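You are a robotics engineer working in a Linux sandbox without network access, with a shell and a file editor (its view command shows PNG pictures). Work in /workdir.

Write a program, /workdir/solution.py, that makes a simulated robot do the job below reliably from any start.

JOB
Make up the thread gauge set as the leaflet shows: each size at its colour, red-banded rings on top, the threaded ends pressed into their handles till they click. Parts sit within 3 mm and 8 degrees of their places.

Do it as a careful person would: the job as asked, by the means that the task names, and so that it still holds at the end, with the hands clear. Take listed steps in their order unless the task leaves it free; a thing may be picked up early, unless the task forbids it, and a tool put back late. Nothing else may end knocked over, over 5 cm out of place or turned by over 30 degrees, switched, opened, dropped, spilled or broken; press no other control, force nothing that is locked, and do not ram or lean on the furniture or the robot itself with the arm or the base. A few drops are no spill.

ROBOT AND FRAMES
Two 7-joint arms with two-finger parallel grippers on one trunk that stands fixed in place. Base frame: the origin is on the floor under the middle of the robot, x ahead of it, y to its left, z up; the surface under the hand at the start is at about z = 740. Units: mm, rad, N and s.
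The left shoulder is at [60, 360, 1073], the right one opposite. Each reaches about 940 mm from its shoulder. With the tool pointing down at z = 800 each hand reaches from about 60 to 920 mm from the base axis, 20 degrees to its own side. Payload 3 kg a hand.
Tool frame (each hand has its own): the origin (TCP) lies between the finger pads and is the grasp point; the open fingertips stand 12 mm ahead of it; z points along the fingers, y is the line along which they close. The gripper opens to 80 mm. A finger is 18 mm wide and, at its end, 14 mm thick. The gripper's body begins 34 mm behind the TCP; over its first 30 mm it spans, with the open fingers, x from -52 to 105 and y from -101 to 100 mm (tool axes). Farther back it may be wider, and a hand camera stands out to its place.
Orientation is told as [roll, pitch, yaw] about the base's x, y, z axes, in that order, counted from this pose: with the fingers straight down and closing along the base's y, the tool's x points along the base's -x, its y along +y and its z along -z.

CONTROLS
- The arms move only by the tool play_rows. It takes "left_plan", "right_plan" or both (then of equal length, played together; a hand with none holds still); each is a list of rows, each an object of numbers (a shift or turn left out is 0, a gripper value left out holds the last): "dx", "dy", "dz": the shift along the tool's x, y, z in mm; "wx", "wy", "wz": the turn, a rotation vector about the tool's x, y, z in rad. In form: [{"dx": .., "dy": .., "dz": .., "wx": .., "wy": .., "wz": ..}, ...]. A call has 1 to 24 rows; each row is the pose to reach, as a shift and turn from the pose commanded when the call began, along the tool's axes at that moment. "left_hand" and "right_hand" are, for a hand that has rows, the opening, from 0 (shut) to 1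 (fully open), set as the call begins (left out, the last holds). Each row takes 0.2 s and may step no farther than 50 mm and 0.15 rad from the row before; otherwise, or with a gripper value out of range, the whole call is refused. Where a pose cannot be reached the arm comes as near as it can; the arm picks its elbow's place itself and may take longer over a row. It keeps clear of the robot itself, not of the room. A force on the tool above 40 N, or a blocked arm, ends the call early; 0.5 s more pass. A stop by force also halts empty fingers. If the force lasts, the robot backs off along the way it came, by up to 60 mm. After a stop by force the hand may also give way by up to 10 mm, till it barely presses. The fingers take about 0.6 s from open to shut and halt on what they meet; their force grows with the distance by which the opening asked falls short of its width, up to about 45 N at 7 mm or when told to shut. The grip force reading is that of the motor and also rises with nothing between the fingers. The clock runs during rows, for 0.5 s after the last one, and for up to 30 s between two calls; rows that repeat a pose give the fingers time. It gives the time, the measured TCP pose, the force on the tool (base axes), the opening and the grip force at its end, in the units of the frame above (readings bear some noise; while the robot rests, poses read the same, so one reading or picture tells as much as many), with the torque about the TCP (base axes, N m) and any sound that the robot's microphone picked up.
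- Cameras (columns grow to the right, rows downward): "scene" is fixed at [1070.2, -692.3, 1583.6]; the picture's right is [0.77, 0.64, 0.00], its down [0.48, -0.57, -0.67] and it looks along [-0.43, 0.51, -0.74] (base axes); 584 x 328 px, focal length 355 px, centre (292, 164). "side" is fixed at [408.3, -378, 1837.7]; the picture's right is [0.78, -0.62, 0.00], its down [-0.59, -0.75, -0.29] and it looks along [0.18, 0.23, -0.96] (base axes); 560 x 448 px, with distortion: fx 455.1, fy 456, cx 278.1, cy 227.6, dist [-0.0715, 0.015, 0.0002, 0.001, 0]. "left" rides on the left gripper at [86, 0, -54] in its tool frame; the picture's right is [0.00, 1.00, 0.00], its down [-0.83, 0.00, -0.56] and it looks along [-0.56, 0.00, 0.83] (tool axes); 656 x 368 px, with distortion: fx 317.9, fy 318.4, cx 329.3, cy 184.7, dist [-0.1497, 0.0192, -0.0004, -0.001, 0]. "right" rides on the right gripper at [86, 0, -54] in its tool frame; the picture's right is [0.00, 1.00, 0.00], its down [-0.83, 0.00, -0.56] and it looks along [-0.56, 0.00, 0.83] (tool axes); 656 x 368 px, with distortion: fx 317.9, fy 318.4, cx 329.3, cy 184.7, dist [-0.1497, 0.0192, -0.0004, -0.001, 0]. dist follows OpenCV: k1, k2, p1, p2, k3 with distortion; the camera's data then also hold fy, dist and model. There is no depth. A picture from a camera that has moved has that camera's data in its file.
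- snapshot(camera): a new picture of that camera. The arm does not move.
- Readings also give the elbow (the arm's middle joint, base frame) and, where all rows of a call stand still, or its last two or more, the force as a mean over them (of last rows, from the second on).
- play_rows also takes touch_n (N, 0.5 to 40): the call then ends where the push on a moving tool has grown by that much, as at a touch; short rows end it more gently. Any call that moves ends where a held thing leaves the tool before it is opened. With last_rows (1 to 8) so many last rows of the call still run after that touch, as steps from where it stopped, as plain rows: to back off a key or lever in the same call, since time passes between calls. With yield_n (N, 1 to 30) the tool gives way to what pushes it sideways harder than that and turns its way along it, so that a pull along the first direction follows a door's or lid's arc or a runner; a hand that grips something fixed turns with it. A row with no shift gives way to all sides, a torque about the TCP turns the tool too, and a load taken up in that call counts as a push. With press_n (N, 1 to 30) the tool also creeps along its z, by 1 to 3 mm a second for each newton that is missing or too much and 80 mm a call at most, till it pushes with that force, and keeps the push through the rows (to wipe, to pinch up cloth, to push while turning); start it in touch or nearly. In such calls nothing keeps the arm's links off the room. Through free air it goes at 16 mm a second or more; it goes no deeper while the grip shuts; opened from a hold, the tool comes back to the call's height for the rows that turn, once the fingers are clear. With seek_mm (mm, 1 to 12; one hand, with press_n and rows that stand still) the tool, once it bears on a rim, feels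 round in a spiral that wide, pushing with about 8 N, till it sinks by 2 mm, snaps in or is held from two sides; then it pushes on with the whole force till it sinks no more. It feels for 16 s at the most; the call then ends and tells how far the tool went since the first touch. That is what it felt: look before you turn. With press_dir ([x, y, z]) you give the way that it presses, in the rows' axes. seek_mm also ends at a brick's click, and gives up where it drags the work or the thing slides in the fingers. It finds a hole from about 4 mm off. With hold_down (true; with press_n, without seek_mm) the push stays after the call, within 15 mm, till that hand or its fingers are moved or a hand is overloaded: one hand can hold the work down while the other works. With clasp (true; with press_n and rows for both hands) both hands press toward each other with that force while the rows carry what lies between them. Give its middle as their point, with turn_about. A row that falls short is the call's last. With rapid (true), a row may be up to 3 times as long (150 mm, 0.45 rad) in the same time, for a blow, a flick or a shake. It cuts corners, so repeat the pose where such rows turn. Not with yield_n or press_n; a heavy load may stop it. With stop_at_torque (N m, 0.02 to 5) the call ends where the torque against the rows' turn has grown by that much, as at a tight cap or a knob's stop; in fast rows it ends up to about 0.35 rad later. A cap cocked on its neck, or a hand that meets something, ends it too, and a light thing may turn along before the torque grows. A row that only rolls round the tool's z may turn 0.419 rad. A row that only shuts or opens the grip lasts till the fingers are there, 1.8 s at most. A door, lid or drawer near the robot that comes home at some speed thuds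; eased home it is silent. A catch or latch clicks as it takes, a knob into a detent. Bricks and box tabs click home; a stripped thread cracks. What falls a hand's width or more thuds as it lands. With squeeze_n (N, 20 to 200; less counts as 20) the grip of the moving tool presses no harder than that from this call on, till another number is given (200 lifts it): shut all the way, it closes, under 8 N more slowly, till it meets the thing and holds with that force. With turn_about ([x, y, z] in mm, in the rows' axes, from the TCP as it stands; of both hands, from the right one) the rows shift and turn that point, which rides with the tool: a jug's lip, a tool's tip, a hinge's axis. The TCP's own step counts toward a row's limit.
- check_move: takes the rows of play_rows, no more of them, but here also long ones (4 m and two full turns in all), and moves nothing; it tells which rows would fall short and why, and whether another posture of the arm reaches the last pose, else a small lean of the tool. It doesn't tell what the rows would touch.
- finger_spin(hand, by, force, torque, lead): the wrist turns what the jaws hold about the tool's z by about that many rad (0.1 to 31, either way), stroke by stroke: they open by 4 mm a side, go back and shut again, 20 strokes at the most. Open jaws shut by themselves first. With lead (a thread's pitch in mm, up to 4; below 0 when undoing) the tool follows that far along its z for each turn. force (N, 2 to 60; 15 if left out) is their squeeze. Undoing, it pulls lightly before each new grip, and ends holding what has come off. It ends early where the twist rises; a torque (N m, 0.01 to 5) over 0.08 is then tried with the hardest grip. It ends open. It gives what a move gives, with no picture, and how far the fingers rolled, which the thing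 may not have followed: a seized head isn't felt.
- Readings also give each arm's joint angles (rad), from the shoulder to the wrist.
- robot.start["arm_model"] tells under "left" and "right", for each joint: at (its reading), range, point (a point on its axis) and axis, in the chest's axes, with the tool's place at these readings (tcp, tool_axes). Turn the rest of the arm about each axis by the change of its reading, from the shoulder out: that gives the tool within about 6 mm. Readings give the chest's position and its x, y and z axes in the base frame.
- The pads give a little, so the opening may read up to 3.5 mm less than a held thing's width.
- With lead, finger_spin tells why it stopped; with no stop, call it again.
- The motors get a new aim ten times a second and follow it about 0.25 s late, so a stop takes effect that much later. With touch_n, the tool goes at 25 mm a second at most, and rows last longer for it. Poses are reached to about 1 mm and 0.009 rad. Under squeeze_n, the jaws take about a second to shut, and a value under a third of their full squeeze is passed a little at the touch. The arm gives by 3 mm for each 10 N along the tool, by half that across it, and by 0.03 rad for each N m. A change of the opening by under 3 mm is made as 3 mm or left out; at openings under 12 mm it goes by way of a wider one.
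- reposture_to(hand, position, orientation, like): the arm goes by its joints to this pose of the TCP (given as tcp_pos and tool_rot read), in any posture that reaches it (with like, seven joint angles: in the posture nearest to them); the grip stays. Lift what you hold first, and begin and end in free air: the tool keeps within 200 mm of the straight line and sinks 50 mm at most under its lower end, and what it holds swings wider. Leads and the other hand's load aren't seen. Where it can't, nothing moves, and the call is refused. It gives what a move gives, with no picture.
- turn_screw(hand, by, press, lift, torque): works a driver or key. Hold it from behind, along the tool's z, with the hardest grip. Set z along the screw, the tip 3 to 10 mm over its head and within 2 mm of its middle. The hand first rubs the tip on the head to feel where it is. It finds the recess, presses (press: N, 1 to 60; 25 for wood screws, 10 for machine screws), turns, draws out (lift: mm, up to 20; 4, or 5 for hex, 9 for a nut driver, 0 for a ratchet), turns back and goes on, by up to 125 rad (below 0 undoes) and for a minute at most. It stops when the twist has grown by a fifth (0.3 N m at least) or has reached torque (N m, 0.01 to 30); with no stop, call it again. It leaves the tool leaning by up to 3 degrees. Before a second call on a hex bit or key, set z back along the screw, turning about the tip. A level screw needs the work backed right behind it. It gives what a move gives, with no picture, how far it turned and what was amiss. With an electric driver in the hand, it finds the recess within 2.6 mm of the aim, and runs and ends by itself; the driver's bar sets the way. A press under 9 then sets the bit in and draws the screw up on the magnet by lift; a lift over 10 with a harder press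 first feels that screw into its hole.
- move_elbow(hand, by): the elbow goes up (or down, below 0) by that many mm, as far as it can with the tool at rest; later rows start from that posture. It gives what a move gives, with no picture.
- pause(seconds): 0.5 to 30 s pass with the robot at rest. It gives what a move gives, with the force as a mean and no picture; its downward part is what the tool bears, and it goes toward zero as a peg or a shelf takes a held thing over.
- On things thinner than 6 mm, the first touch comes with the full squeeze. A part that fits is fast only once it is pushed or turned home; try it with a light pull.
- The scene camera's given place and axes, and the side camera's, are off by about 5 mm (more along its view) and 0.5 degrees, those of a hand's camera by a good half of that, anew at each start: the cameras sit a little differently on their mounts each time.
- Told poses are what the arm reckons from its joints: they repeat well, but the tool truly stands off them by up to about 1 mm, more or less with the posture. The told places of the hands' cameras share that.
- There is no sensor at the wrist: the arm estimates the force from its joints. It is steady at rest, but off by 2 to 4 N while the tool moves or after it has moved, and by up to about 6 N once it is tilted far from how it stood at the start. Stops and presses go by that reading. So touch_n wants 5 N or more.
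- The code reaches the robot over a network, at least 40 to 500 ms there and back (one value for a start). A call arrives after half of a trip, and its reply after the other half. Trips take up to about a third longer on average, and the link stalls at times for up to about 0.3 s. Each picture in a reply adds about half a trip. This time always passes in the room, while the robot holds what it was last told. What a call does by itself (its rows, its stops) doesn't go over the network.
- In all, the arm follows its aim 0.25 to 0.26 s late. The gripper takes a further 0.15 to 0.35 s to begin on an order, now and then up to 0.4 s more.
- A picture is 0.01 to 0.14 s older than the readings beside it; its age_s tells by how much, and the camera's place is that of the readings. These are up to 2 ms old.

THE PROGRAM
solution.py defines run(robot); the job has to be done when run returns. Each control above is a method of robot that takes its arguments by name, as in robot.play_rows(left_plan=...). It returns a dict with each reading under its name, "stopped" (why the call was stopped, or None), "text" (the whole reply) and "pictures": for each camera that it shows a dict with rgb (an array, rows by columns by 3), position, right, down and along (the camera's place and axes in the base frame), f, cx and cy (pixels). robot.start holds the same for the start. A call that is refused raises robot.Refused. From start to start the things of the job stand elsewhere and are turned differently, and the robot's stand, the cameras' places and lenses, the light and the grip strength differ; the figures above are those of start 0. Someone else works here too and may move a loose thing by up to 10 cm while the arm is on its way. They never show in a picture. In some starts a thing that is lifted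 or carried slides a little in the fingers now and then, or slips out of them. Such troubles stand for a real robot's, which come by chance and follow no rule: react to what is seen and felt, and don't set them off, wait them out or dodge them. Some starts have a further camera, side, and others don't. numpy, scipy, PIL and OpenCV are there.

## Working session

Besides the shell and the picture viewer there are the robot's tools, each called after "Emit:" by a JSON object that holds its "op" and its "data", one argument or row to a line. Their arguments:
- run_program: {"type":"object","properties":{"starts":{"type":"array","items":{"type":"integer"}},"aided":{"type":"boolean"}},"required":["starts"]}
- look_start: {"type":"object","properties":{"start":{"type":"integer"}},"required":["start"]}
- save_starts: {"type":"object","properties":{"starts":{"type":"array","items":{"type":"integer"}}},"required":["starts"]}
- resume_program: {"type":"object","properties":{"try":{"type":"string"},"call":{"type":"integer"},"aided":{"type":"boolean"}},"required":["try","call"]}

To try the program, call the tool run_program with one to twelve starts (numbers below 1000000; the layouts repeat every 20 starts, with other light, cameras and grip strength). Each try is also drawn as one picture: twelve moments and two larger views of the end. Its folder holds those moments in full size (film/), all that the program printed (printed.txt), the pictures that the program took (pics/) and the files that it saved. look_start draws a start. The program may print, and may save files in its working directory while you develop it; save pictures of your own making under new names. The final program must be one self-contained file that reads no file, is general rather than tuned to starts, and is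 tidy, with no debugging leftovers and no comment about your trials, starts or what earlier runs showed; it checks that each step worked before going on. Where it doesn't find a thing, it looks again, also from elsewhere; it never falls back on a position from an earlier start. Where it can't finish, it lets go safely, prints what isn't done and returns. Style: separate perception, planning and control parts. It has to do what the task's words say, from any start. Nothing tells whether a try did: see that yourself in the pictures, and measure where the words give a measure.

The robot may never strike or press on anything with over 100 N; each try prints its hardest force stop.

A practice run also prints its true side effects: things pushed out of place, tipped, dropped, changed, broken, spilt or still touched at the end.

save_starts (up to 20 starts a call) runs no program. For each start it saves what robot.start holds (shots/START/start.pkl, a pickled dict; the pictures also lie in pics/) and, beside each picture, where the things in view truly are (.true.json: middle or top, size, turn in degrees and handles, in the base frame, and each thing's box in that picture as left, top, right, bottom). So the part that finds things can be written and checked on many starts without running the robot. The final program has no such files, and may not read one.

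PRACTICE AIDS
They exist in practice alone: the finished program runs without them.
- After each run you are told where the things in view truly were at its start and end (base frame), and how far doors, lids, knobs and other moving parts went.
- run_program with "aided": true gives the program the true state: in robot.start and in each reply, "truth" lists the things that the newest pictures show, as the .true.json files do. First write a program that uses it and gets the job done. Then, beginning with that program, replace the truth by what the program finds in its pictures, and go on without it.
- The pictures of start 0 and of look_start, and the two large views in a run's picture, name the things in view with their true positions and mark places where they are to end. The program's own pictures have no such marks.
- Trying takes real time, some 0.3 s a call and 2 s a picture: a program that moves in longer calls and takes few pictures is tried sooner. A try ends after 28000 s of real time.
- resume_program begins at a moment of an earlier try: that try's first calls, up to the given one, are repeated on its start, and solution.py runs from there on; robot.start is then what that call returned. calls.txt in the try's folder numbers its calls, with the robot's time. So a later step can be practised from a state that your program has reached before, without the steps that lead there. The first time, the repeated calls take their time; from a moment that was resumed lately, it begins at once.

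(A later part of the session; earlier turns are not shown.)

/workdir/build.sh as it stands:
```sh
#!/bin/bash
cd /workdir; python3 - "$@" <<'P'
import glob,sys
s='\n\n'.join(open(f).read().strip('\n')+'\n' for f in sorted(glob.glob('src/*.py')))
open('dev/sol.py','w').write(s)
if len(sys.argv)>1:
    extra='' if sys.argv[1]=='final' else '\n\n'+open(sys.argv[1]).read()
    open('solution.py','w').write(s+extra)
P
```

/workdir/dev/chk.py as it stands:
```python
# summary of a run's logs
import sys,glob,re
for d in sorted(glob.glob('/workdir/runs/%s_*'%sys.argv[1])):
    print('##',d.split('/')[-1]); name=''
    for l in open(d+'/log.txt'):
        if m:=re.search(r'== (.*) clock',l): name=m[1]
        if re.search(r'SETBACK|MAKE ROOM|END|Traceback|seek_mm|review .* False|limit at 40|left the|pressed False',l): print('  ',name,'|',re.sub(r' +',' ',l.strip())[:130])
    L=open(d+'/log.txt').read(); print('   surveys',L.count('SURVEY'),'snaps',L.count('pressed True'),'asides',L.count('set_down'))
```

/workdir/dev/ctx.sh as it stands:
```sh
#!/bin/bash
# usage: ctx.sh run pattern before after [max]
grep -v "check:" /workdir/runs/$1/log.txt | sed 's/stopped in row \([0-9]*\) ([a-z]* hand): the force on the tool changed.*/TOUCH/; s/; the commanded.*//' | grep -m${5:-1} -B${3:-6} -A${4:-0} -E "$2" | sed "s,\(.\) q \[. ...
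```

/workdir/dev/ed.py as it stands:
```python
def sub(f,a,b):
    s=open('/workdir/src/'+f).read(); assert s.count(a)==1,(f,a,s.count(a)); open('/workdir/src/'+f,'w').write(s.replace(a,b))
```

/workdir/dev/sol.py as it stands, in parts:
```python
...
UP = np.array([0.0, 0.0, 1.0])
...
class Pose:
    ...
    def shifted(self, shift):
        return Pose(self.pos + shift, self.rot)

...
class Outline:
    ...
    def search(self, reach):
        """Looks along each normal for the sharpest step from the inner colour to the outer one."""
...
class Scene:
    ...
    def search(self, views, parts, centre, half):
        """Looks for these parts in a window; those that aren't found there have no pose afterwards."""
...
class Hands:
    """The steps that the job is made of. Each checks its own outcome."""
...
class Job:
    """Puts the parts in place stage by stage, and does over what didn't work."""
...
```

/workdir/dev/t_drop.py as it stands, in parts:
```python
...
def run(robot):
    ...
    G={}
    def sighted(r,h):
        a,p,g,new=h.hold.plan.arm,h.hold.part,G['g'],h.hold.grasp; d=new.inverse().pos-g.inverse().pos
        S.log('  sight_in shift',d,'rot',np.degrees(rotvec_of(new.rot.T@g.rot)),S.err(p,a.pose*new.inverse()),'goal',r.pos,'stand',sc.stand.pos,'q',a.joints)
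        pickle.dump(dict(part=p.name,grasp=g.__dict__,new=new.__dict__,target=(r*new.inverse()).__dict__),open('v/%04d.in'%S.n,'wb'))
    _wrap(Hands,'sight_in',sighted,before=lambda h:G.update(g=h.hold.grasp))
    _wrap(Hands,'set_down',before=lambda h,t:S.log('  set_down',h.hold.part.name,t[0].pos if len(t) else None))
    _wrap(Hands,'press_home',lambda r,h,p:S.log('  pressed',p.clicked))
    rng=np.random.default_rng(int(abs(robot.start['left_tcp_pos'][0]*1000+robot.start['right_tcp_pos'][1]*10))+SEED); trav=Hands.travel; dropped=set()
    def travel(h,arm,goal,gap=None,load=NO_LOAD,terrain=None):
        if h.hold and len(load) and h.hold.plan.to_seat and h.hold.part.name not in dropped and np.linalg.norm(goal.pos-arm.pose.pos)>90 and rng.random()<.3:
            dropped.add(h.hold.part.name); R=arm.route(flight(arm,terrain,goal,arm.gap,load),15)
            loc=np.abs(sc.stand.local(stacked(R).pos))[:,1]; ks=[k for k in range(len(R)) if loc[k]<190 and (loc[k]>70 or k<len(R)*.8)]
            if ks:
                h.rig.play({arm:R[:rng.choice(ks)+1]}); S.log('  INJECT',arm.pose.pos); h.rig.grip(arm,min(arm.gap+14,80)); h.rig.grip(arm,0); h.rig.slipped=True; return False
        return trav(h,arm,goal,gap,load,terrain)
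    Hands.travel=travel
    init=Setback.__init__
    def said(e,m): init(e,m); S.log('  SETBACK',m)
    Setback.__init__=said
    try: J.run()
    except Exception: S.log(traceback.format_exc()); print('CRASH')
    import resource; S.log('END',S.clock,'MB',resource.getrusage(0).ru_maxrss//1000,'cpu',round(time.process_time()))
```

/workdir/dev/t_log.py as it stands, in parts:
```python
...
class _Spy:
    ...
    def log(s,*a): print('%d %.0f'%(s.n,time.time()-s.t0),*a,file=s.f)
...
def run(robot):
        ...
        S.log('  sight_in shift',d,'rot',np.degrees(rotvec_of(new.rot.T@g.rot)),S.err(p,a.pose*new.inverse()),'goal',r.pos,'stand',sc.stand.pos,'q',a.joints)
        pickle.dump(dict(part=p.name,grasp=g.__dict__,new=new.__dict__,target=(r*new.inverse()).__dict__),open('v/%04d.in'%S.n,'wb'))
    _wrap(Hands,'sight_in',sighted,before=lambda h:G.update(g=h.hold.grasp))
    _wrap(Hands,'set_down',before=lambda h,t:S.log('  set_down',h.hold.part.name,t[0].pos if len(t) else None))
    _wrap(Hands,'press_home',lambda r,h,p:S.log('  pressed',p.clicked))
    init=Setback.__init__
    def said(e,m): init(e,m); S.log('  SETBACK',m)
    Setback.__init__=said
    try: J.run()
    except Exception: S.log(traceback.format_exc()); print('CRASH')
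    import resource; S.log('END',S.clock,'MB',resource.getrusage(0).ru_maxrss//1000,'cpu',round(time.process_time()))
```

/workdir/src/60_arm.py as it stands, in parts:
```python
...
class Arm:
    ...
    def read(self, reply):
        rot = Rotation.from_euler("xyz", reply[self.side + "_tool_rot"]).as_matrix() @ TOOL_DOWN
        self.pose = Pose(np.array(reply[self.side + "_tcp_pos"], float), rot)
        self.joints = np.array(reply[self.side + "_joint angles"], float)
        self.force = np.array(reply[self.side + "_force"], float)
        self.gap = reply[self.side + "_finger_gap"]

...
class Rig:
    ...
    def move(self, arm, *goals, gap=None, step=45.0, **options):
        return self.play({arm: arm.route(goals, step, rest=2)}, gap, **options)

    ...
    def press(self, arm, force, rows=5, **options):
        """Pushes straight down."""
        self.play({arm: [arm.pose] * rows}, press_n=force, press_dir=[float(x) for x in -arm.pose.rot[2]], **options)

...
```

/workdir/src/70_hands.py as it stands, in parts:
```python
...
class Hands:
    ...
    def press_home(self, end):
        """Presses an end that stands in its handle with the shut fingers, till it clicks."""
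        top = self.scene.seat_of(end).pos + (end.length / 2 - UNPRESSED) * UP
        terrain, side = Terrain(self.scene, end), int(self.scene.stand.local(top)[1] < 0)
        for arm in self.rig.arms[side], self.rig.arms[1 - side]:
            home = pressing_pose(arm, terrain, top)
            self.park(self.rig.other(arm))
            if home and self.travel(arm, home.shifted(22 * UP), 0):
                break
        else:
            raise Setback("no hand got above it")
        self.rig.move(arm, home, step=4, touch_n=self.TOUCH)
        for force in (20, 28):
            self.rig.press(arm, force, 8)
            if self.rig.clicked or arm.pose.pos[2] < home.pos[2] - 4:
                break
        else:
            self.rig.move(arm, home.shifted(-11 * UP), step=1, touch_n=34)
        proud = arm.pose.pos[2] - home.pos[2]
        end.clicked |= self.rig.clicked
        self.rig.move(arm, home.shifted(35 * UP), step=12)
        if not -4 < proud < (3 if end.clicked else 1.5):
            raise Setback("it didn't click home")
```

Emit:
{"op": "run_program", "data": {
  "starts": [41,43,45,48,52,53],
  "aided": false
}}

```text
start 41: the program ran to its end; ended at 788 s after 440 calls; force stops 0; side effects: none; picture: runs/023_start41/film.png
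truly, at the start (base frame, mm): twelve millimetre go ring middle [365.0, 125.0, 753.0], turned 95.0 degrees; twelve millimetre no-go ring middle [518.0, 303.0, 757.0], turned -90.0 degrees; yellow plug gauge handle middle [605.0, 290.0, 791.0], turned -90.0 degrees; sixteen millimetre go ring middle [552.0, 213.0, 760.0], turned 22.0 degrees; sixteen millimetre no-go ring middle [432.0, 303.0, 758.0], turned -90.0 degrees; green plug gauge handle middle [604.0, 130.0, 789.0], turned -173.0 degrees; twenty millimetre go ring middle [356.0, -177.0, 755.0], turned 161.0 degrees; twenty millimetre no-go ring middle [450.0, -266.0, 758.0], turned 98.0 degrees; blue plug gauge handle middle [613.0, -301.0, 789.0], turned 89.0 degrees; twenty-four millimetre go ring middle [518.0, -185.0, 762.0], turned -90.0 degrees; twenty-four millimetre no-go ring middle [375.0, -279.0, 757.0], turned -2.0 degrees; purple plug gauge handle middle [685.0, -207.0, 754.0], turned 87.0 degrees; twelve millimetre go end middle [570.0, 318.0, 758.0], turned -146.0 degrees; sixteen millimetre go end middle [367.0, 364.0, 748.0], turned 170.0 degrees; twenty millimetre go end middle [562.0, -384.0, 762.0], turned -105.0 degrees; twenty-four millimetre go end middle [292.0, -351.0, 752.0], turned -176.0 degrees
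truly, at the end (base frame, mm): twelve millimetre go ring middle [493.0, 128.0, 785.0], turned 95.0 degrees; twelve millimetre no-go ring middle [492.0, 128.0, 797.0], turned -90.0 degrees; yellow plug gauge handle middle [553.0, 128.0, 800.0], turned -90.0 degrees; sixteen millimetre go ring middle [493.0, 65.0, 786.0], turned 17.0 degrees; sixteen millimetre no-go ring middle [493.0, 65.0, 800.0], turned -90.0 degrees; green plug gauge handle middle [553.0, 66.0, 800.0], turned -150.0 degrees; twenty millimetre go ring middle [493.0, -6.0, 787.0], turned 176.0 degrees; twenty millimetre no-go ring middle [493.0, -6.0, 802.0], turned 97.0 degrees; blue plug gauge handle middle [553.0, -6.0, 800.0], turned 90.0 degrees; twenty-four millimetre go ring middle [493.0, -83.0, 788.0], turned -90.0 degrees; twenty-four millimetre no-go ring middle [492.0, -84.0, 805.0], turned 13.0 degrees; purple plug gauge handle middle [552.0, -84.0, 800.0], turned 151.0 degrees; twelve millimetre go end middle [553.0, 128.0, 842.0], turned 56.0 degrees; sixteen millimetre go end middle [553.0, 66.0, 843.0], turned 134.0 degrees; twenty millimetre go end middle [553.0, -6.0, 844.0], turned 131.0 degrees; twenty-four millimetre go end middle [552.0, -84.0, 845.0], turned 62.0 degrees
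The set is made up.

start 43: the program ran to its end; ended at 949 s after 465 calls; force stops 0; side effects: none; picture: runs/023_start43/film.png
truly, at the start (base frame, mm): twelve millimetre go ring middle [415.0, 257.0, 753.0], turned 16.0 degrees; twelve millimetre no-go ring middle [591.0, 305.0, 757.0], turned -13.0 degrees; yellow plug gauge handle middle [655.0, 290.0, 791.0], turned -90.0 degrees; sixteen millimetre go ring middle [568.0, 215.0, 760.0], turned -90.0 degrees; sixteen millimetre no-go ring middle [482.0, 303.0, 758.0], turned -90.0 degrees; green plug gauge handle middle [714.0, 157.0, 750.0], turned -158.0 degrees; twenty millimetre go ring middle [499.0, -206.0, 761.0], turned -178.0 degrees; twenty millimetre no-go ring middle [551.0, -291.0, 758.0], turned -155.0 degrees; blue plug gauge handle middle [646.0, -317.0, 789.0], turned -66.0 degrees; twenty-four millimetre go ring middle [568.0, -185.0, 762.0], turned -90.0 degrees; twenty-four millimetre no-go ring middle [452.0, -313.0, 759.0], turned -23.0 degrees; purple plug gauge handle middle [683.0, -156.0, 789.0], turned -72.0 degrees; twelve millimetre go end middle [547.0, 353.0, 758.0], turned 163.0 degrees; sixteen millimetre go end middle [527.0, 443.0, 748.0], turned -136.0 degrees; twenty millimetre go end middle [573.0, -360.0, 762.0], turned -179.0 degrees; twenty-four millimetre go end middle [520.0, -350.0, 776.0], turned -90.0 degrees
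truly, at the end (base frame, mm): twelve millimetre go ring middle [542.0, 129.0, 785.0], turned 17.0 degrees; twelve millimetre no-go ring middle [542.0, 128.0, 797.0], turned -11.0 degrees; yellow plug gauge handle middle [602.0, 129.0, 800.0], turned -90.0 degrees; sixteen millimetre go ring middle [542.0, 65.0, 786.0], turned -90.0 degrees; sixteen millimetre no-go ring middle [542.0, 65.0, 800.0], turned -91.0 degrees; green plug gauge handle middle [602.0, 65.0, 800.0], turned 89.0 degrees; twenty millimetre go ring middle [542.0, -6.0, 787.0], turned -178.0 degrees; twenty millimetre no-go ring middle [542.0, -6.0, 802.0], turned -170.0 degrees; blue plug gauge handle middle [602.0, -5.0, 800.0], turned -90.0 degrees; twenty-four millimetre go ring middle [542.0, -84.0, 788.0], turned -90.0 degrees; twenty-four millimetre no-go ring middle [542.0, -83.0, 805.0], turned -23.0 degrees; purple plug gauge handle middle [602.0, -84.0, 800.0], turned -91.0 degrees; twelve millimetre go end middle [602.0, 129.0, 844.0], turned 48.0 degrees; sixteen millimetre go end middle [602.0, 65.0, 843.0], turned -136.0 degrees; twenty millimetre go end middle [602.0, -5.0, 844.0], turned -9.0 degrees; twenty-four millimetre go end middle [602.0, -84.0, 845.0], turned -91.0 degrees
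M16 handle: it slipped out of the fingers.
The set is made up.

start 45: the program ran to its end; ended at 778 s after 418 calls; force stops 0; side effects: none; picture: runs/023_start45/film.png
truly, at the start (base frame, mm): twelve millimetre go ring middle [391.0, 119.0, 759.0], turned 31.0 degrees; twelve millimetre no-go ring middle [486.0, 281.0, 757.0], turned -72.0 degrees; yellow plug gauge handle middle [605.0, 290.0, 791.0], turned -90.0 degrees; sixteen millimetre go ring middle [518.0, 215.0, 760.0], turned -90.0 degrees; sixteen millimetre no-go ring middle [421.0, 272.0, 758.0], turned 100.0 degrees; green plug gauge handle middle [628.0, 131.0, 789.0], turned 34.0 degrees; twenty millimetre go ring middle [348.0, -239.0, 749.0], turned -43.0 degrees; twenty millimetre no-go ring middle [516.0, -285.0, 758.0], turned 3.0 degrees; blue plug gauge handle middle [632.0, -317.0, 789.0], turned 30.0 degrees; twenty-four millimetre go ring middle [518.0, -185.0, 762.0], turned -90.0 degrees; twenty-four millimetre no-go ring middle [432.0, -273.0, 759.0], turned -90.0 degrees; purple plug gauge handle middle [607.0, -107.0, 766.0], turned 100.0 degrees; twelve millimetre go end middle [523.0, 391.0, 758.0], turned 121.0 degrees; sixteen millimetre go end middle [433.0, 342.0, 760.0], turned 157.0 degrees; twenty millimetre go end middle [590.0, -360.0, 762.0], turned -54.0 degrees; twenty-four millimetre go end middle [423.0, -355.0, 764.0], turned 75.0 degrees
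truly, at the end (base frame, mm): twelve millimetre go ring middle [492.0, 128.0, 785.0], turned 31.0 degrees; twelve millimetre no-go ring middle [492.0, 128.0, 797.0], turned -71.0 degrees; yellow plug gauge handle middle [553.0, 128.0, 800.0], turned -90.0 degrees; sixteen millimetre go ring middle [492.0, 65.0, 786.0], turned -89.0 degrees; sixteen millimetre no-go ring middle [492.0, 65.0, 800.0], turned 100.0 degrees; green plug gauge handle middle [553.0, 65.0, 800.0], turned 30.0 degrees; twenty millimetre go ring middle [492.0, -5.0, 787.0], turned -43.0 degrees; twenty millimetre no-go ring middle [492.0, -6.0, 802.0], turned 4.0 degrees; blue plug gauge handle middle [553.0, -6.0, 800.0], turned 29.0 degrees; twenty-four millimetre go ring middle [493.0, -83.0, 788.0], turned -90.0 degrees; twenty-four millimetre no-go ring middle [492.0, -84.0, 805.0], turned -90.0 degrees; purple plug gauge handle middle [552.0, -84.0, 800.0], turned 89.0 degrees; twelve millimetre go end middle [553.0, 128.0, 842.0], turned 48.0 degrees; sixteen millimetre go end middle [553.0, 65.0, 843.0], turned 34.0 degrees; twenty millimetre go end middle [553.0, -6.0, 844.0], turned -4.0 degrees; twenty-four millimetre go end middle [552.0, -84.0, 845.0], turned -47.0 degrees
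The set is made up.

start 48: the program ran to its end; ended at 1015 s after 458 calls; force stops 0; side effects: none; picture: runs/023_start48/film.png
truly, at the start (base frame, mm): twelve millimetre go ring middle [395.0, 22.0, 747.0], turned -35.0 degrees; twelve millimetre no-go ring middle [571.0, 133.0, 757.0], turned 28.0 degrees; yellow plug gauge handle middle [655.0, 140.0, 791.0], turned -90.0 degrees; sixteen millimetre go ring middle [568.0, 65.0, 760.0], turned -90.0 degrees; sixteen millimetre no-go ring middle [427.0, 159.0, 757.0], turned -93.0 degrees; green plug gauge handle middle [625.0, 72.0, 789.0], turned -52.0 degrees; twenty millimetre go ring middle [398.0, -283.0, 749.0], turned -127.0 degrees; twenty millimetre no-go ring middle [542.0, -426.0, 758.0], turned 67.0 degrees; blue plug gauge handle middle [655.0, -410.0, 791.0], turned -90.0 degrees; twenty-four millimetre go ring middle [568.0, -335.0, 762.0], turned -90.0 degrees; twenty-four millimetre no-go ring middle [411.0, -432.0, 754.0], turned -147.0 degrees; purple plug gauge handle middle [655.0, -340.0, 791.0], turned -90.0 degrees; twelve millimetre go end middle [583.0, 231.0, 758.0], turned 1.0 degrees; sixteen millimetre go end middle [492.0, 236.0, 760.0], turned -25.0 degrees; twenty millimetre go end middle [562.0, -484.0, 762.0], turned 3.0 degrees; twenty-four millimetre go end middle [478.0, -502.0, 764.0], turned 172.0 degrees
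truly, at the end (base frame, mm): twelve millimetre go ring middle [543.0, -23.0, 785.0], turned -35.0 degrees; twelve millimetre no-go ring middle [543.0, -23.0, 797.0], turned 27.0 degrees; yellow plug gauge handle middle [603.0, -22.0, 800.0], turned -90.0 degrees; sixteen millimetre go ring middle [542.0, -86.0, 786.0], turned -90.0 degrees; sixteen millimetre no-go ring middle [543.0, -86.0, 800.0], turned -125.0 degrees; green plug gauge handle middle [602.0, -86.0, 800.0], turned -90.0 degrees; twenty millimetre go ring middle [542.0, -157.0, 787.0], turned -127.0 degrees; twenty millimetre no-go ring middle [542.0, -157.0, 802.0], turned 79.0 degrees; blue plug gauge handle middle [603.0, -156.0, 800.0], turned -90.0 degrees; twenty-four millimetre go ring middle [543.0, -234.0, 788.0], turned -90.0 degrees; twenty-four millimetre no-go ring middle [542.0, -234.0, 805.0], turned -153.0 degrees; purple plug gauge handle middle [602.0, -235.0, 800.0], turned -90.0 degrees; twelve millimetre go end middle [603.0, -22.0, 842.0], turned 73.0 degrees; sixteen millimetre go end middle [602.0, -86.0, 843.0], turned -176.0 degrees; twenty millimetre go end middle [603.0, -156.0, 844.0], turned 99.0 degrees; twenty-four millimetre go end middle [602.0, -235.0, 845.0], turned 74.0 degrees
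M20 no-go ring: it slipped out of the fingers.
M20 end: it slipped out of the fingers.
The set is made up.

start 52: the program ran to its end; ended at 804 s after 448 calls; force stops 0; side effects: none; picture: runs/023_start52/film.png
truly, at the start (base frame, mm): twelve millimetre go ring middle [444.0, 292.0, 759.0], turned -8.0 degrees; twelve millimetre no-go ring middle [512.0, 331.0, 757.0], turned -91.0 degrees; yellow plug gauge handle middle [605.0, 340.0, 791.0], turned -90.0 degrees; sixteen millimetre go ring middle [518.0, 265.0, 760.0], turned -90.0 degrees; sixteen millimetre no-go ring middle [432.0, 353.0, 758.0], turned -90.0 degrees; green plug gauge handle middle [613.0, 227.0, 789.0], turned 111.0 degrees; twenty millimetre go ring middle [404.0, -135.0, 761.0], turned -21.0 degrees; twenty millimetre no-go ring middle [518.0, -223.0, 758.0], turned -90.0 degrees; blue plug gauge handle middle [686.0, -282.0, 752.0], turned -146.0 degrees; twenty-four millimetre go ring middle [518.0, -135.0, 762.0], turned -90.0 degrees; twenty-four millimetre no-go ring middle [373.0, -232.0, 757.0], turned -66.0 degrees; purple plug gauge handle middle [678.0, -92.0, 754.0], turned 1.0 degrees; twelve millimetre go end middle [517.0, 422.0, 758.0], turned -174.0 degrees; sixteen millimetre go end middle [482.0, 394.0, 760.0], turned -71.0 degrees; twenty millimetre go end middle [555.0, -300.0, 775.0], turned -90.0 degrees; twenty-four millimetre go end middle [432.0, -333.0, 764.0], turned -110.0 degrees
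truly, at the end (base frame, mm): twelve millimetre go ring middle [492.0, 178.0, 785.0], turned -8.0 degrees; twelve millimetre no-go ring middle [492.0, 179.0, 797.0], turned -92.0 degrees; yellow plug gauge handle middle [552.0, 179.0, 800.0], turned -30.0 degrees; sixteen millimetre go ring middle [492.0, 115.0, 786.0], turned -75.0 degrees; sixteen millimetre no-go ring middle [492.0, 116.0, 800.0], turned -90.0 degrees; green plug gauge handle middle [552.0, 115.0, 800.0], turned 90.0 degrees; twenty millimetre go ring middle [492.0, 45.0, 787.0], turned -20.0 degrees; twenty millimetre no-go ring middle [492.0, 44.0, 802.0], turned -90.0 degrees; blue plug gauge handle middle [552.0, 44.0, 800.0], turned -90.0 degrees; twenty-four millimetre go ring middle [492.0, -34.0, 788.0], turned -90.0 degrees; twenty-four millimetre no-go ring middle [492.0, -34.0, 805.0], turned -49.0 degrees; purple plug gauge handle middle [552.0, -33.0, 800.0], turned 150.0 degrees; twelve millimetre go end middle [552.0, 179.0, 842.0], turned 40.0 degrees; sixteen millimetre go end middle [552.0, 115.0, 843.0], turned 85.0 degrees; twenty millimetre go end middle [552.0, 44.0, 844.0], turned -88.0 degrees; twenty-four millimetre go end middle [552.0, -33.0, 845.0], turned -72.0 degrees
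M20 handle: it slipped out of the fingers.
The set is made up.

start 53: the program ran to its end; ended at 827 s after 424 calls; force stops 1, the hardest at 40 N; side effects: none; picture: runs/023_start53/film.png
truly, at the start (base frame, mm): twelve millimetre go ring middle [461.0, 83.0, 753.0], turned 174.0 degrees; twelve millimetre no-go ring middle [645.0, 205.0, 757.0], turned 157.0 degrees; yellow plug gauge handle middle [705.0, 190.0, 791.0], turned -90.0 degrees; sixteen millimetre go ring middle [601.0, 129.0, 760.0], turned 106.0 degrees; sixteen millimetre no-go ring middle [449.0, 162.0, 746.0], turned 67.0 degrees; green plug gauge handle middle [705.0, 120.0, 791.0], turned -90.0 degrees; twenty millimetre go ring middle [494.0, -213.0, 761.0], turned -154.0 degrees; twenty millimetre no-go ring middle [631.0, -371.0, 758.0], turned -168.0 degrees; blue plug gauge handle middle [705.0, -360.0, 791.0], turned -90.0 degrees; twenty-four millimetre go ring middle [618.0, -285.0, 762.0], turned -90.0 degrees; twenty-four millimetre no-go ring middle [441.0, -318.0, 747.0], turned -12.0 degrees; purple plug gauge handle middle [725.0, -243.0, 789.0], turned 169.0 degrees; twelve millimetre go end middle [675.0, 311.0, 758.0], turned -123.0 degrees; sixteen millimetre go end middle [535.0, 283.0, 760.0], turned -11.0 degrees; twenty millimetre go end middle [625.0, -456.0, 762.0], turned -14.0 degrees; twenty-four millimetre go end middle [571.0, -422.0, 764.0], turned -90.0 degrees
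truly, at the end (base frame, mm): twelve millimetre go ring middle [593.0, 28.0, 785.0], turned 177.0 degrees; twelve millimetre no-go ring middle [593.0, 28.0, 797.0], turned 173.0 degrees; yellow plug gauge handle middle [653.0, 28.0, 800.0], turned -90.0 degrees; sixteen millimetre go ring middle [593.0, -35.0, 786.0], turned 107.0 degrees; sixteen millimetre no-go ring middle [593.0, -35.0, 800.0], turned 66.0 degrees; green plug gauge handle middle [653.0, -35.0, 800.0], turned -90.0 degrees; twenty millimetre go ring middle [593.0, -106.0, 787.0], turned -154.0 degrees; twenty millimetre no-go ring middle [592.0, -106.0, 802.0], turned -167.0 degrees; blue plug gauge handle middle [652.0, -106.0, 800.0], turned -90.0 degrees; twenty-four millimetre go ring middle [593.0, -184.0, 788.0], turned -90.0 degrees; twenty-four millimetre no-go ring middle [593.0, -184.0, 805.0], turned -12.0 degrees; purple plug gauge handle middle [653.0, -184.0, 800.0], turned 150.0 degrees; twelve millimetre go end middle [653.0, 28.0, 842.0], turned 50.0 degrees; sixteen millimetre go end middle [653.0, -35.0, 843.0], turned 28.0 degrees; twenty millimetre go end middle [652.0, -106.0, 844.0], turned -4.0 degrees; twenty-four millimetre go end middle [653.0, -184.0, 845.0], turned -133.0 degrees
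The set is made up.
```

```bash
cd /workdir; python3 dev/chk.py 023; dev/ctx.sh 023_start43 "== M12 end" 0 22
```

```text
## 023_start41
   M16 go ring | 47 183 review M16 go ring False [-0.4] [551.4 212.7 759.9] t0 seat
   M16 go ring | 49 186 review M16 go ring False [-0.4] [551.4 212.7 759.9] t0 seat
   INSPECT | 440 1262 END 787.8 MB 439 cpu 105
   surveys 1 snaps 4 asides 3
## 023_start43
   M12 go ring | 38 210 play l {'press_n': 10, 'seek_mm': 3} [541.8 129. 793.3] F [ 3.2 -2.8 1.9] g 37.1 stopped in row 5 (left hand): it sank and 
   M24 go ring | 87 305 review M24 go ring False [-0.4] [ 567. -184.7 761.9] t0 seat
   M24 go ring | 89 309 review M24 go ring False [-0.4] [ 567. -184.7 761.9] t0 seat
   M16 handle | 209 613 play l {} [554.9 177.2 832.6] F [2.6 0.3 0.4] g 0.0 stopped in row 11 (left hand): the held thing left the tool; the comma
   M16 handle | 210 614 SETBACK it slipped out of the fingers
   INSPECT | 465 1542 END 948.8 MB 415 cpu 108
   surveys 1 snaps 4 asides 4
## 023_start45
   M16 go ring | 47 175 review M16 go ring False [-0.4] [517.4 214.7 760.5] t1 seat
   M16 go ring | 49 180 review M16 go ring False [-0.4] [517.4 214.7 760.5] t1 seat
   INSPECT | 418 1257 END 777.5 MB 424 cpu 98
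   surveys 1 snaps 4 asides 2
## 023_start48
   M20 no-go ring | 128 373 play r {} [ 540.3 -258.9 866.8] F [-0.8 0.5 2.3] g 0.0 stopped in row 8 (right hand): the held thing left the tool; the co
   M20 no-go ring | 129 374 SETBACK it slipped out of the fingers
   M24 end | 283 878 review M24 end False [-0.48] [ 543.6 -372.3 763.8] t90 seat
   M20 end | 324 1058 play r {} [ 559.8 -466. 791.7] F [-0.7 0.6 0.5] g 0.0 stopped in row 3 (right hand): the held thing left the tool; the co
   M20 end | 325 1059 SETBACK it slipped out of the fingers
   INSPECT | 458 1605 END 1014.7 MB 415 cpu 108
   surveys 1 snaps 4 asides 3
## 023_start52
   M20 handle | 183 478 play r {} [ 671.4 -276.2 808.2] F [ 0.4 -0.1 -1.6] g 64.8 stopped in row 4 (right hand): the held thing left the tool; the
   M20 handle | 184 479 SETBACK it slipped out of the fingers
   INSPECT | 448 1278 END 804.2 MB 416 cpu 106
   surveys 1 snaps 4 asides 5
## 023_start53
   M24 end | 251 713 review M24 end False [-0.2] [ 569.8 -422.7 764. ] t90 seat
   M24 end | 253 717 review M24 end False [-0.42] [ 569.8 -422.7 764. ] t90 seat
   M20 end | 321 983 play r {'press_n': 20} [ 652.7 -106.3 878.1] F [ 0.1 -1.3 0.5] g 10.1 stopped in row 4 (right hand): the force on the tool
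   INSPECT | 424 1335 END 826.8 MB 409 cpu 104
   surveys 1 snaps 4 asides 3
379 1218 == M12 end clock 759.5
381 1221   review M12 end True [0.18, 0.28] [547.  353.7 758. ] t90 seat  
382 1224   plan M12 end left ASIDE c8.3 b90 o8.5 w6.7 h-16 az73
384 1229   review M12 end True [0.41, 0.3] [547.1 353.7 758. ] t90 seat  
386 1231     l {'touch_n': 8.0} [542.6 338.  765.1] F [ 3.9 -0.6  1. ] g 23.5   
388 1243   picked gap 5.4
388 1243   set_down M12 end [541. 263. 758.]
390 1249     l {'touch_n': 8.0} [536.7 248.1 765.7] F [ 0.3 -0.1  4.3] g 5.4   
394 1257   review M12 end True [0.26] [540.1 264.1 758. ] t90 seat  
395 1259   plan M12 end left seat c3.6 b82 o8.5 w12.0 h9 az-120
397 1264   review M12 end True [0.45, 0.37] [540.8 264.6 758. ] t90 seat  
399 1267     l {'touch_n': 8.0} [542.9 272.4 766.3] F [ 3.3 -0.4  3.1] g 28.9   
401 1280   picked gap 10.2
404 1292   sight_in shift [-1.6 -0.   0.2] rot [ 0. -0. -0.] [603.1 128.5 880.9] t0 goal [606.9 135.9 857.3]
407 1317     l {'touch_n': 8.0} [606.7 135.9 859.2] F [1.6 0.9 9. ] g 10.2   
408 1329     l {'press_n': 9} [606.8 135.9 859.1] F [1.7 0.8 9.1] g 10.2   
412 1344   review M12 end True [0.4] [603.2 128.4 847.3] t0 seat [1.1 0.4 4.8] 
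414 1353     l {'touch_n': 8.0} [603.2 128.6 880.3] F [3.4 0.6 0.2] g 0.0 TOUCH
415 1370     l {'press_n': 20} [603.7 128.3 875.7] F [ 1.7  0.3 17.4] g 0.0  snap 
416 1378   pressed True
418 1381   review M12 end True [0.47, 0.38] [602.2 128.3 846.7] t0 seat [0.  0.4 4. ] 
418 1381 == M24 end clock 844.7
421 1387   review M24 end True [0.92, 0.59] [ 519.3 -349.8  776. ] t0 seat  
```

```bash
cd /workdir; cat > dev/e44.py <<'E'
import glob,re,numpy as np
out={}
for d in sorted(glob.glob('/workdir/runs/0*')):
    if int(d.split('/')[-1][:3])<17: continue
    try: L=open(d+'/log.txt').read().split('\n')
    except: continue
    for i,l in enumerate(L):
        if m:=re.search(r'== M(\d+) (.*) clock',l): size=int(m[1])
        if 'snap' in l:
            a=re.findall(r'\[(.*?)\]',l); z=float(a[0].split()[2]); F=float(a[1].split()[2])
            top=838+33+size/2-15
            out.setdefault(size,[]).append('%.1f/%d%s'%(z-12.3-top,F,'' if "'press_n': 20" in l else '*'))
for k in sorted(out): print(k,' '.join(out[k]))
E
python3 dev/e44.py
```

```text
12 0.4/19 -0.4/20 0.3/27* 0.1/18 -1.1/21 0.3/18 0.1/20 0.3/19 -0.5/20 0.0/18 0.0/19 0.0/29* 0.5/18 -0.2/18 0.9/19 0.1/20 0.1/18 0.1/20 -0.1/18 -0.6/18 0.2/19 0.2/18 0.3/19 0.1/21 1.4/17 0.3/19 0.1/18 0.0/19 -0.3/21
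16 0.2/19 -0.7/27* 0.2/0 0.2/16 -0.8/18 0.1/19 0.1/19 0.5/19 0.1/17 0.1/19 0.0/20 0.1/19 0.4/19 -0.1/18 1.2/19 0.0/20 0.4/17 0.2/0* 0.3/18 0.0/0* 0.1/20 0.2/18 0.2/21 0.5/19 0.3/21 0.3/19 0.3/20 -0.4/18
20 0.1/30* -0.2/19 0.3/20 0.2/27* 0.4/17 0.1/19 0.1/19 -0.1/15 -0.4/18 0.5/20 0.2/20 0.0/19 -0.2/18 -0.7/20 -0.3/26* -0.1/29* 0.2/19 0.6/20 0.0/1* 0.2/20 -0.2/19 0.5/17 0.2/21 -0.2/27* 0.3/26* 0.0/20 0.4/29* -0.2/20 0.0/27* -0.2/0
24 -0.3/19 -0.4/20 0.4/17 0.2/18 0.2/20 0.1/19 0.2/19 -0.1/21 -0.4/19 0.3/16 0.1/19 -0.2/19 0.0/20 -0.7/19 -0.4/20 -0.1/28* 0.3/0 0.3/18 -0.1/18 0.0/20 -0.2/19 0.1/17 0.3/19 -0.1/20 -0.1/20 0.3/27* -0.2/25* -0.2/20 -0.2/19
```

```bash
cd /workdir/dev; python3 - <<'E'
from ed import sub
sub('70_hands.py','''            self.rig.press(arm, force, 8)
            if self.rig.clicked or arm.pose.pos[2] < home.pos[2] - 4:
                break
        else:
            self.rig.move(arm, home.shifted(-11 * UP), step=1, touch_n=34)
''','''            self.rig.press(arm, force, 8)
            if arm.pose.pos[2] - home.pos[2] < (0.8 if self.rig.clicked else -4):
                break
        if not self.rig.clicked and arm.pose.pos[2] > home.pos[2] - 4:
            self.rig.move(arm, home.shifted(-11 * UP), step=1, touch_n=34)
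''')
E
./ctx.sh 023_start48 "slipped out" 4 9 2; ./ctx.sh 023_start43 "slipped out" 4 9; ./ctx.sh 023_start52 "slipped out" 4 5; ./ctx.sh 023_start43 "seek_mm" 5 3; ./ctx.sh 023_start53 "^321 " 2 3
```

```text
123 356   review M20 no-go ring True [0.38, 0.5] [ 541.3 -426.3  758.4] t0 seat  
125 359     r {'touch_n': 8.0} [ 540.4 -426.2  765.1] F [-0.4 -2.1  0.7] g 69.0   
127 369   picked gap 52.3
128 373     r {} [ 540.3 -258.9  866.8] F [-0.8  0.5  2.3] g 0.0 the held thing left the tool
129 374   SETBACK it slipped out of the fingers
133 386   SEEK M20 no-go ring [ 541.4 -316.1  758.2] t1
133 386 == M20 no-go ring clock 277.3
135 391   review M20 no-go ring True [0.59, 0.58] [ 541.1 -315.6  758.9] t1 seat  
136 393   plan M20 no-go ring right seat c3.0 b12 o3.5 w52.3 h9 az135
138 398   review M20 no-go ring True [0.55, 0.57] [ 541.3 -315.5  758.5] t1 seat  
140 401     r {'touch_n': 8.0} [ 541.  -314.9  767.5] F [0.3 0.3 4.2] g 58.9   
142 411   picked gap 52.4
144 415   sight_in shift [-0.2  0.1 -0. ] rot [ 0.5 -0.1  0.1] [ 541.9 -155.8  837.4] t0 goal [ 541.1 -155.9  810.9]
146 420     r {'touch_n': 8.0} [ 540.7 -156.3  811.6] F [-1.1 -2.3  0.1] g 52.4   
--
318 1037   plan M20 end right seat c3.9 b75 o5.5 w20.0 h19 az-45
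320 1041   review M20 end True [0.33, 0.26] [ 561.2 -484.3  762. ] t90 seat  
322 1044     r {'touch_n': 8.0} [ 559.7 -465.9  767.5] F [-1.  -0.2  0.6] g 31.3   
324 1058     r {} [ 559.8 -466.   791.7] F [-0.7  0.6  0.5] g 0.0 the held thing left the tool
325 1059   SETBACK it slipped out of the fingers
329 1069   SEEK M20 end [ 554.8 -476.8  762. ] t90
329 1069 == M20 end clock 704.5
331 1074   review M20 end True [0.31, 0.3] [ 554.8 -476.9  762. ] t90 seat  
332 1076   plan M20 end right seat c3.3 b68 o8.5 w20.0 h14 az-45
334 1081   review M20 end True [0.35, 0.32] [ 554.8 -477.   762. ] t90 seat  
336 1084     r {'touch_n': 8.0} [ 553.5 -462.9  768.1] F [-2.3 -1.2  2.6] g 37.4   
338 1095   picked gap 18.5
341 1112   sight_in shift [ 0.5 -0.  -0.2] rot [-0. -0.  0.] [ 600.6 -156.6  884.3] t0 goal [ 598.  -151.8  863. ]
344 1143     r {'touch_n': 8.0} [ 598.  -151.5  864.4] F [-2.5 -3.1  2.6] g 18.5 TOUCH
204 593   review M16 handle True [0.24, 0.29] [547.7 246.3 762.9] t89 seat  yaw None
206 596     l {'touch_n': 8.0} [520.4 250.4 768.6] F [ 2.3 -1.7  0.9] g 41.1   
208 607   picked gap 23.5
209 613     l {} [554.9 177.2 832.6] F [2.6 0.3 0.4] g 0.0 stopped in row 11 (left hand): the held thing left the tool
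210 614   SETBACK it slipped out of the fingers
212 618     move l {'by': 200} [548.9 170.6 939.7] F [ 3.5 -2.6  1.1] g 79.6   
215 624   SEEK M16 handle [558.4 178.3 762.2] t89
215 624 == M16 handle clock 422.2
217 628   review M16 handle True [0.37, 0.39] [558.4 178.6 762.1] t90 seat  yaw None
218 631   plan M16 handle left ASIDE c10.0 b180 o2.5 w75.0 h0 az62
221 637   review M16 handle True [0.44, 0.39] [558.7 178.5 762.4] t89 seat  yaw None
223 640     l {'touch_n': 8.0} [558.8 182.6 769.5] F [ 2.3 -1.1  2.6] g 79.6   
225 654   picked gap 74.8
225 654   set_down M16 handle [552.  247.  762.5]
180 472     r {'touch_n': 8.0} [ 686.2 -283.1  756.7] F [-0.1  0.  -0.4] g 79.9   
182 475   picked gap 74.9
182 475   set_down M20 handle [ 477.  -188.   764.5]
183 478     r {} [ 671.4 -276.2  808.2] F [ 0.4 -0.1 -1.6] g 64.8 the held thing left the tool
184 479   SETBACK it slipped out of the fingers
188 487   SEEK M20 handle [ 679.2 -334.9  752.2] t89
188 487 == M20 handle clock 328.4
190 491   review M20 handle True [0.51, 0.54] [ 679.4 -334.8  752.2] t89 seat  yaw None
191 493   plan M20 handle right ASIDE c6.5 b90 o5.5 w28.9 h0 az-152
193 496   review M20 handle True [0.31, 0.46] [ 679.5 -334.8  752.5] t89 seat  yaw None
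29 155     l {'touch_n': 8.0} [411.5 256.4 761.6] F [2.2 0.3 1.2] g 54.1   
31 161   picked gap 37.1
33 166   sight_in shift [ 0.5 -0.  -0.1] rot [-0.  -0.8 -0. ] [542.3 126.5 833.4] t1 goal [543.1 126.9 793.4]
36 171     l {'touch_n': 8.0} [542.9 127.6 813.5] F [ 1.6 -0.8  2. ] g 37.1 TOUCH
37 173     l {'press_n': 9} [542.9 127.6 806.8] F [ 0.4 -0.8  1.3] g 37.1   
38 210     l {'press_n': 10, 'seek_mm': 3} [541.8 129.  793.3] F [ 3.2 -2.8  1.9] g 37.1 it sank and bears again, or is held from two sides
43 218   review M12 go ring True [0.38] [541.8 129.  785.1] t1 seat [-0.1  1.   0.2] 
43 218 == M16 go ring clock 101.2
45 221   review M16 go ring True [0.59, 0.59] [568.  214.9 759.8] t0 seat  
318 968   review M20 end True [0.53] [ 651.9 -106.2  849.3] t0 seat [-0.4  0.   5.1] 
320 976     r {'touch_n': 8.0} [ 653.1 -106.1  882.4] F [-1.  -0.9 -0.4] g 0.0 TOUCH
321 983     r {'press_n': 20} [ 652.7 -106.3  878.1] F [ 0.1 -1.3  0.5] g 10.1 the force on the tool passed its limit at 40 N (the readings are from a
322 989   pressed True
324 992   review M20 end True [0.53, 0.38] [ 651.9 -106.3  844.2] t0 seat [-0.1  0.   0.2] 
324 992 == M16 end clock 615.0
```

```bash
cd /workdir; python3 - <<'E'
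s=open('dev/t_log.py').read(); d=open('dev/t_drop.py').read()
i=d.index('    rng=np.random'); j=d.index('    Hands.travel=travel\n')+len('    Hands.travel=travel\n')
inj=d[i:j].replace('rng.random()<.3','rng.random()<.4')+'    Job.MOST_SETBACKS=4\n'
open('dev/t_drop.py','w').write('SEED=1\n'+s.replace('    try: J.run()\n',inj+'    try: J.run()\n'))
E
./build.sh dev/t_drop.py
```

```text
(no output)
```

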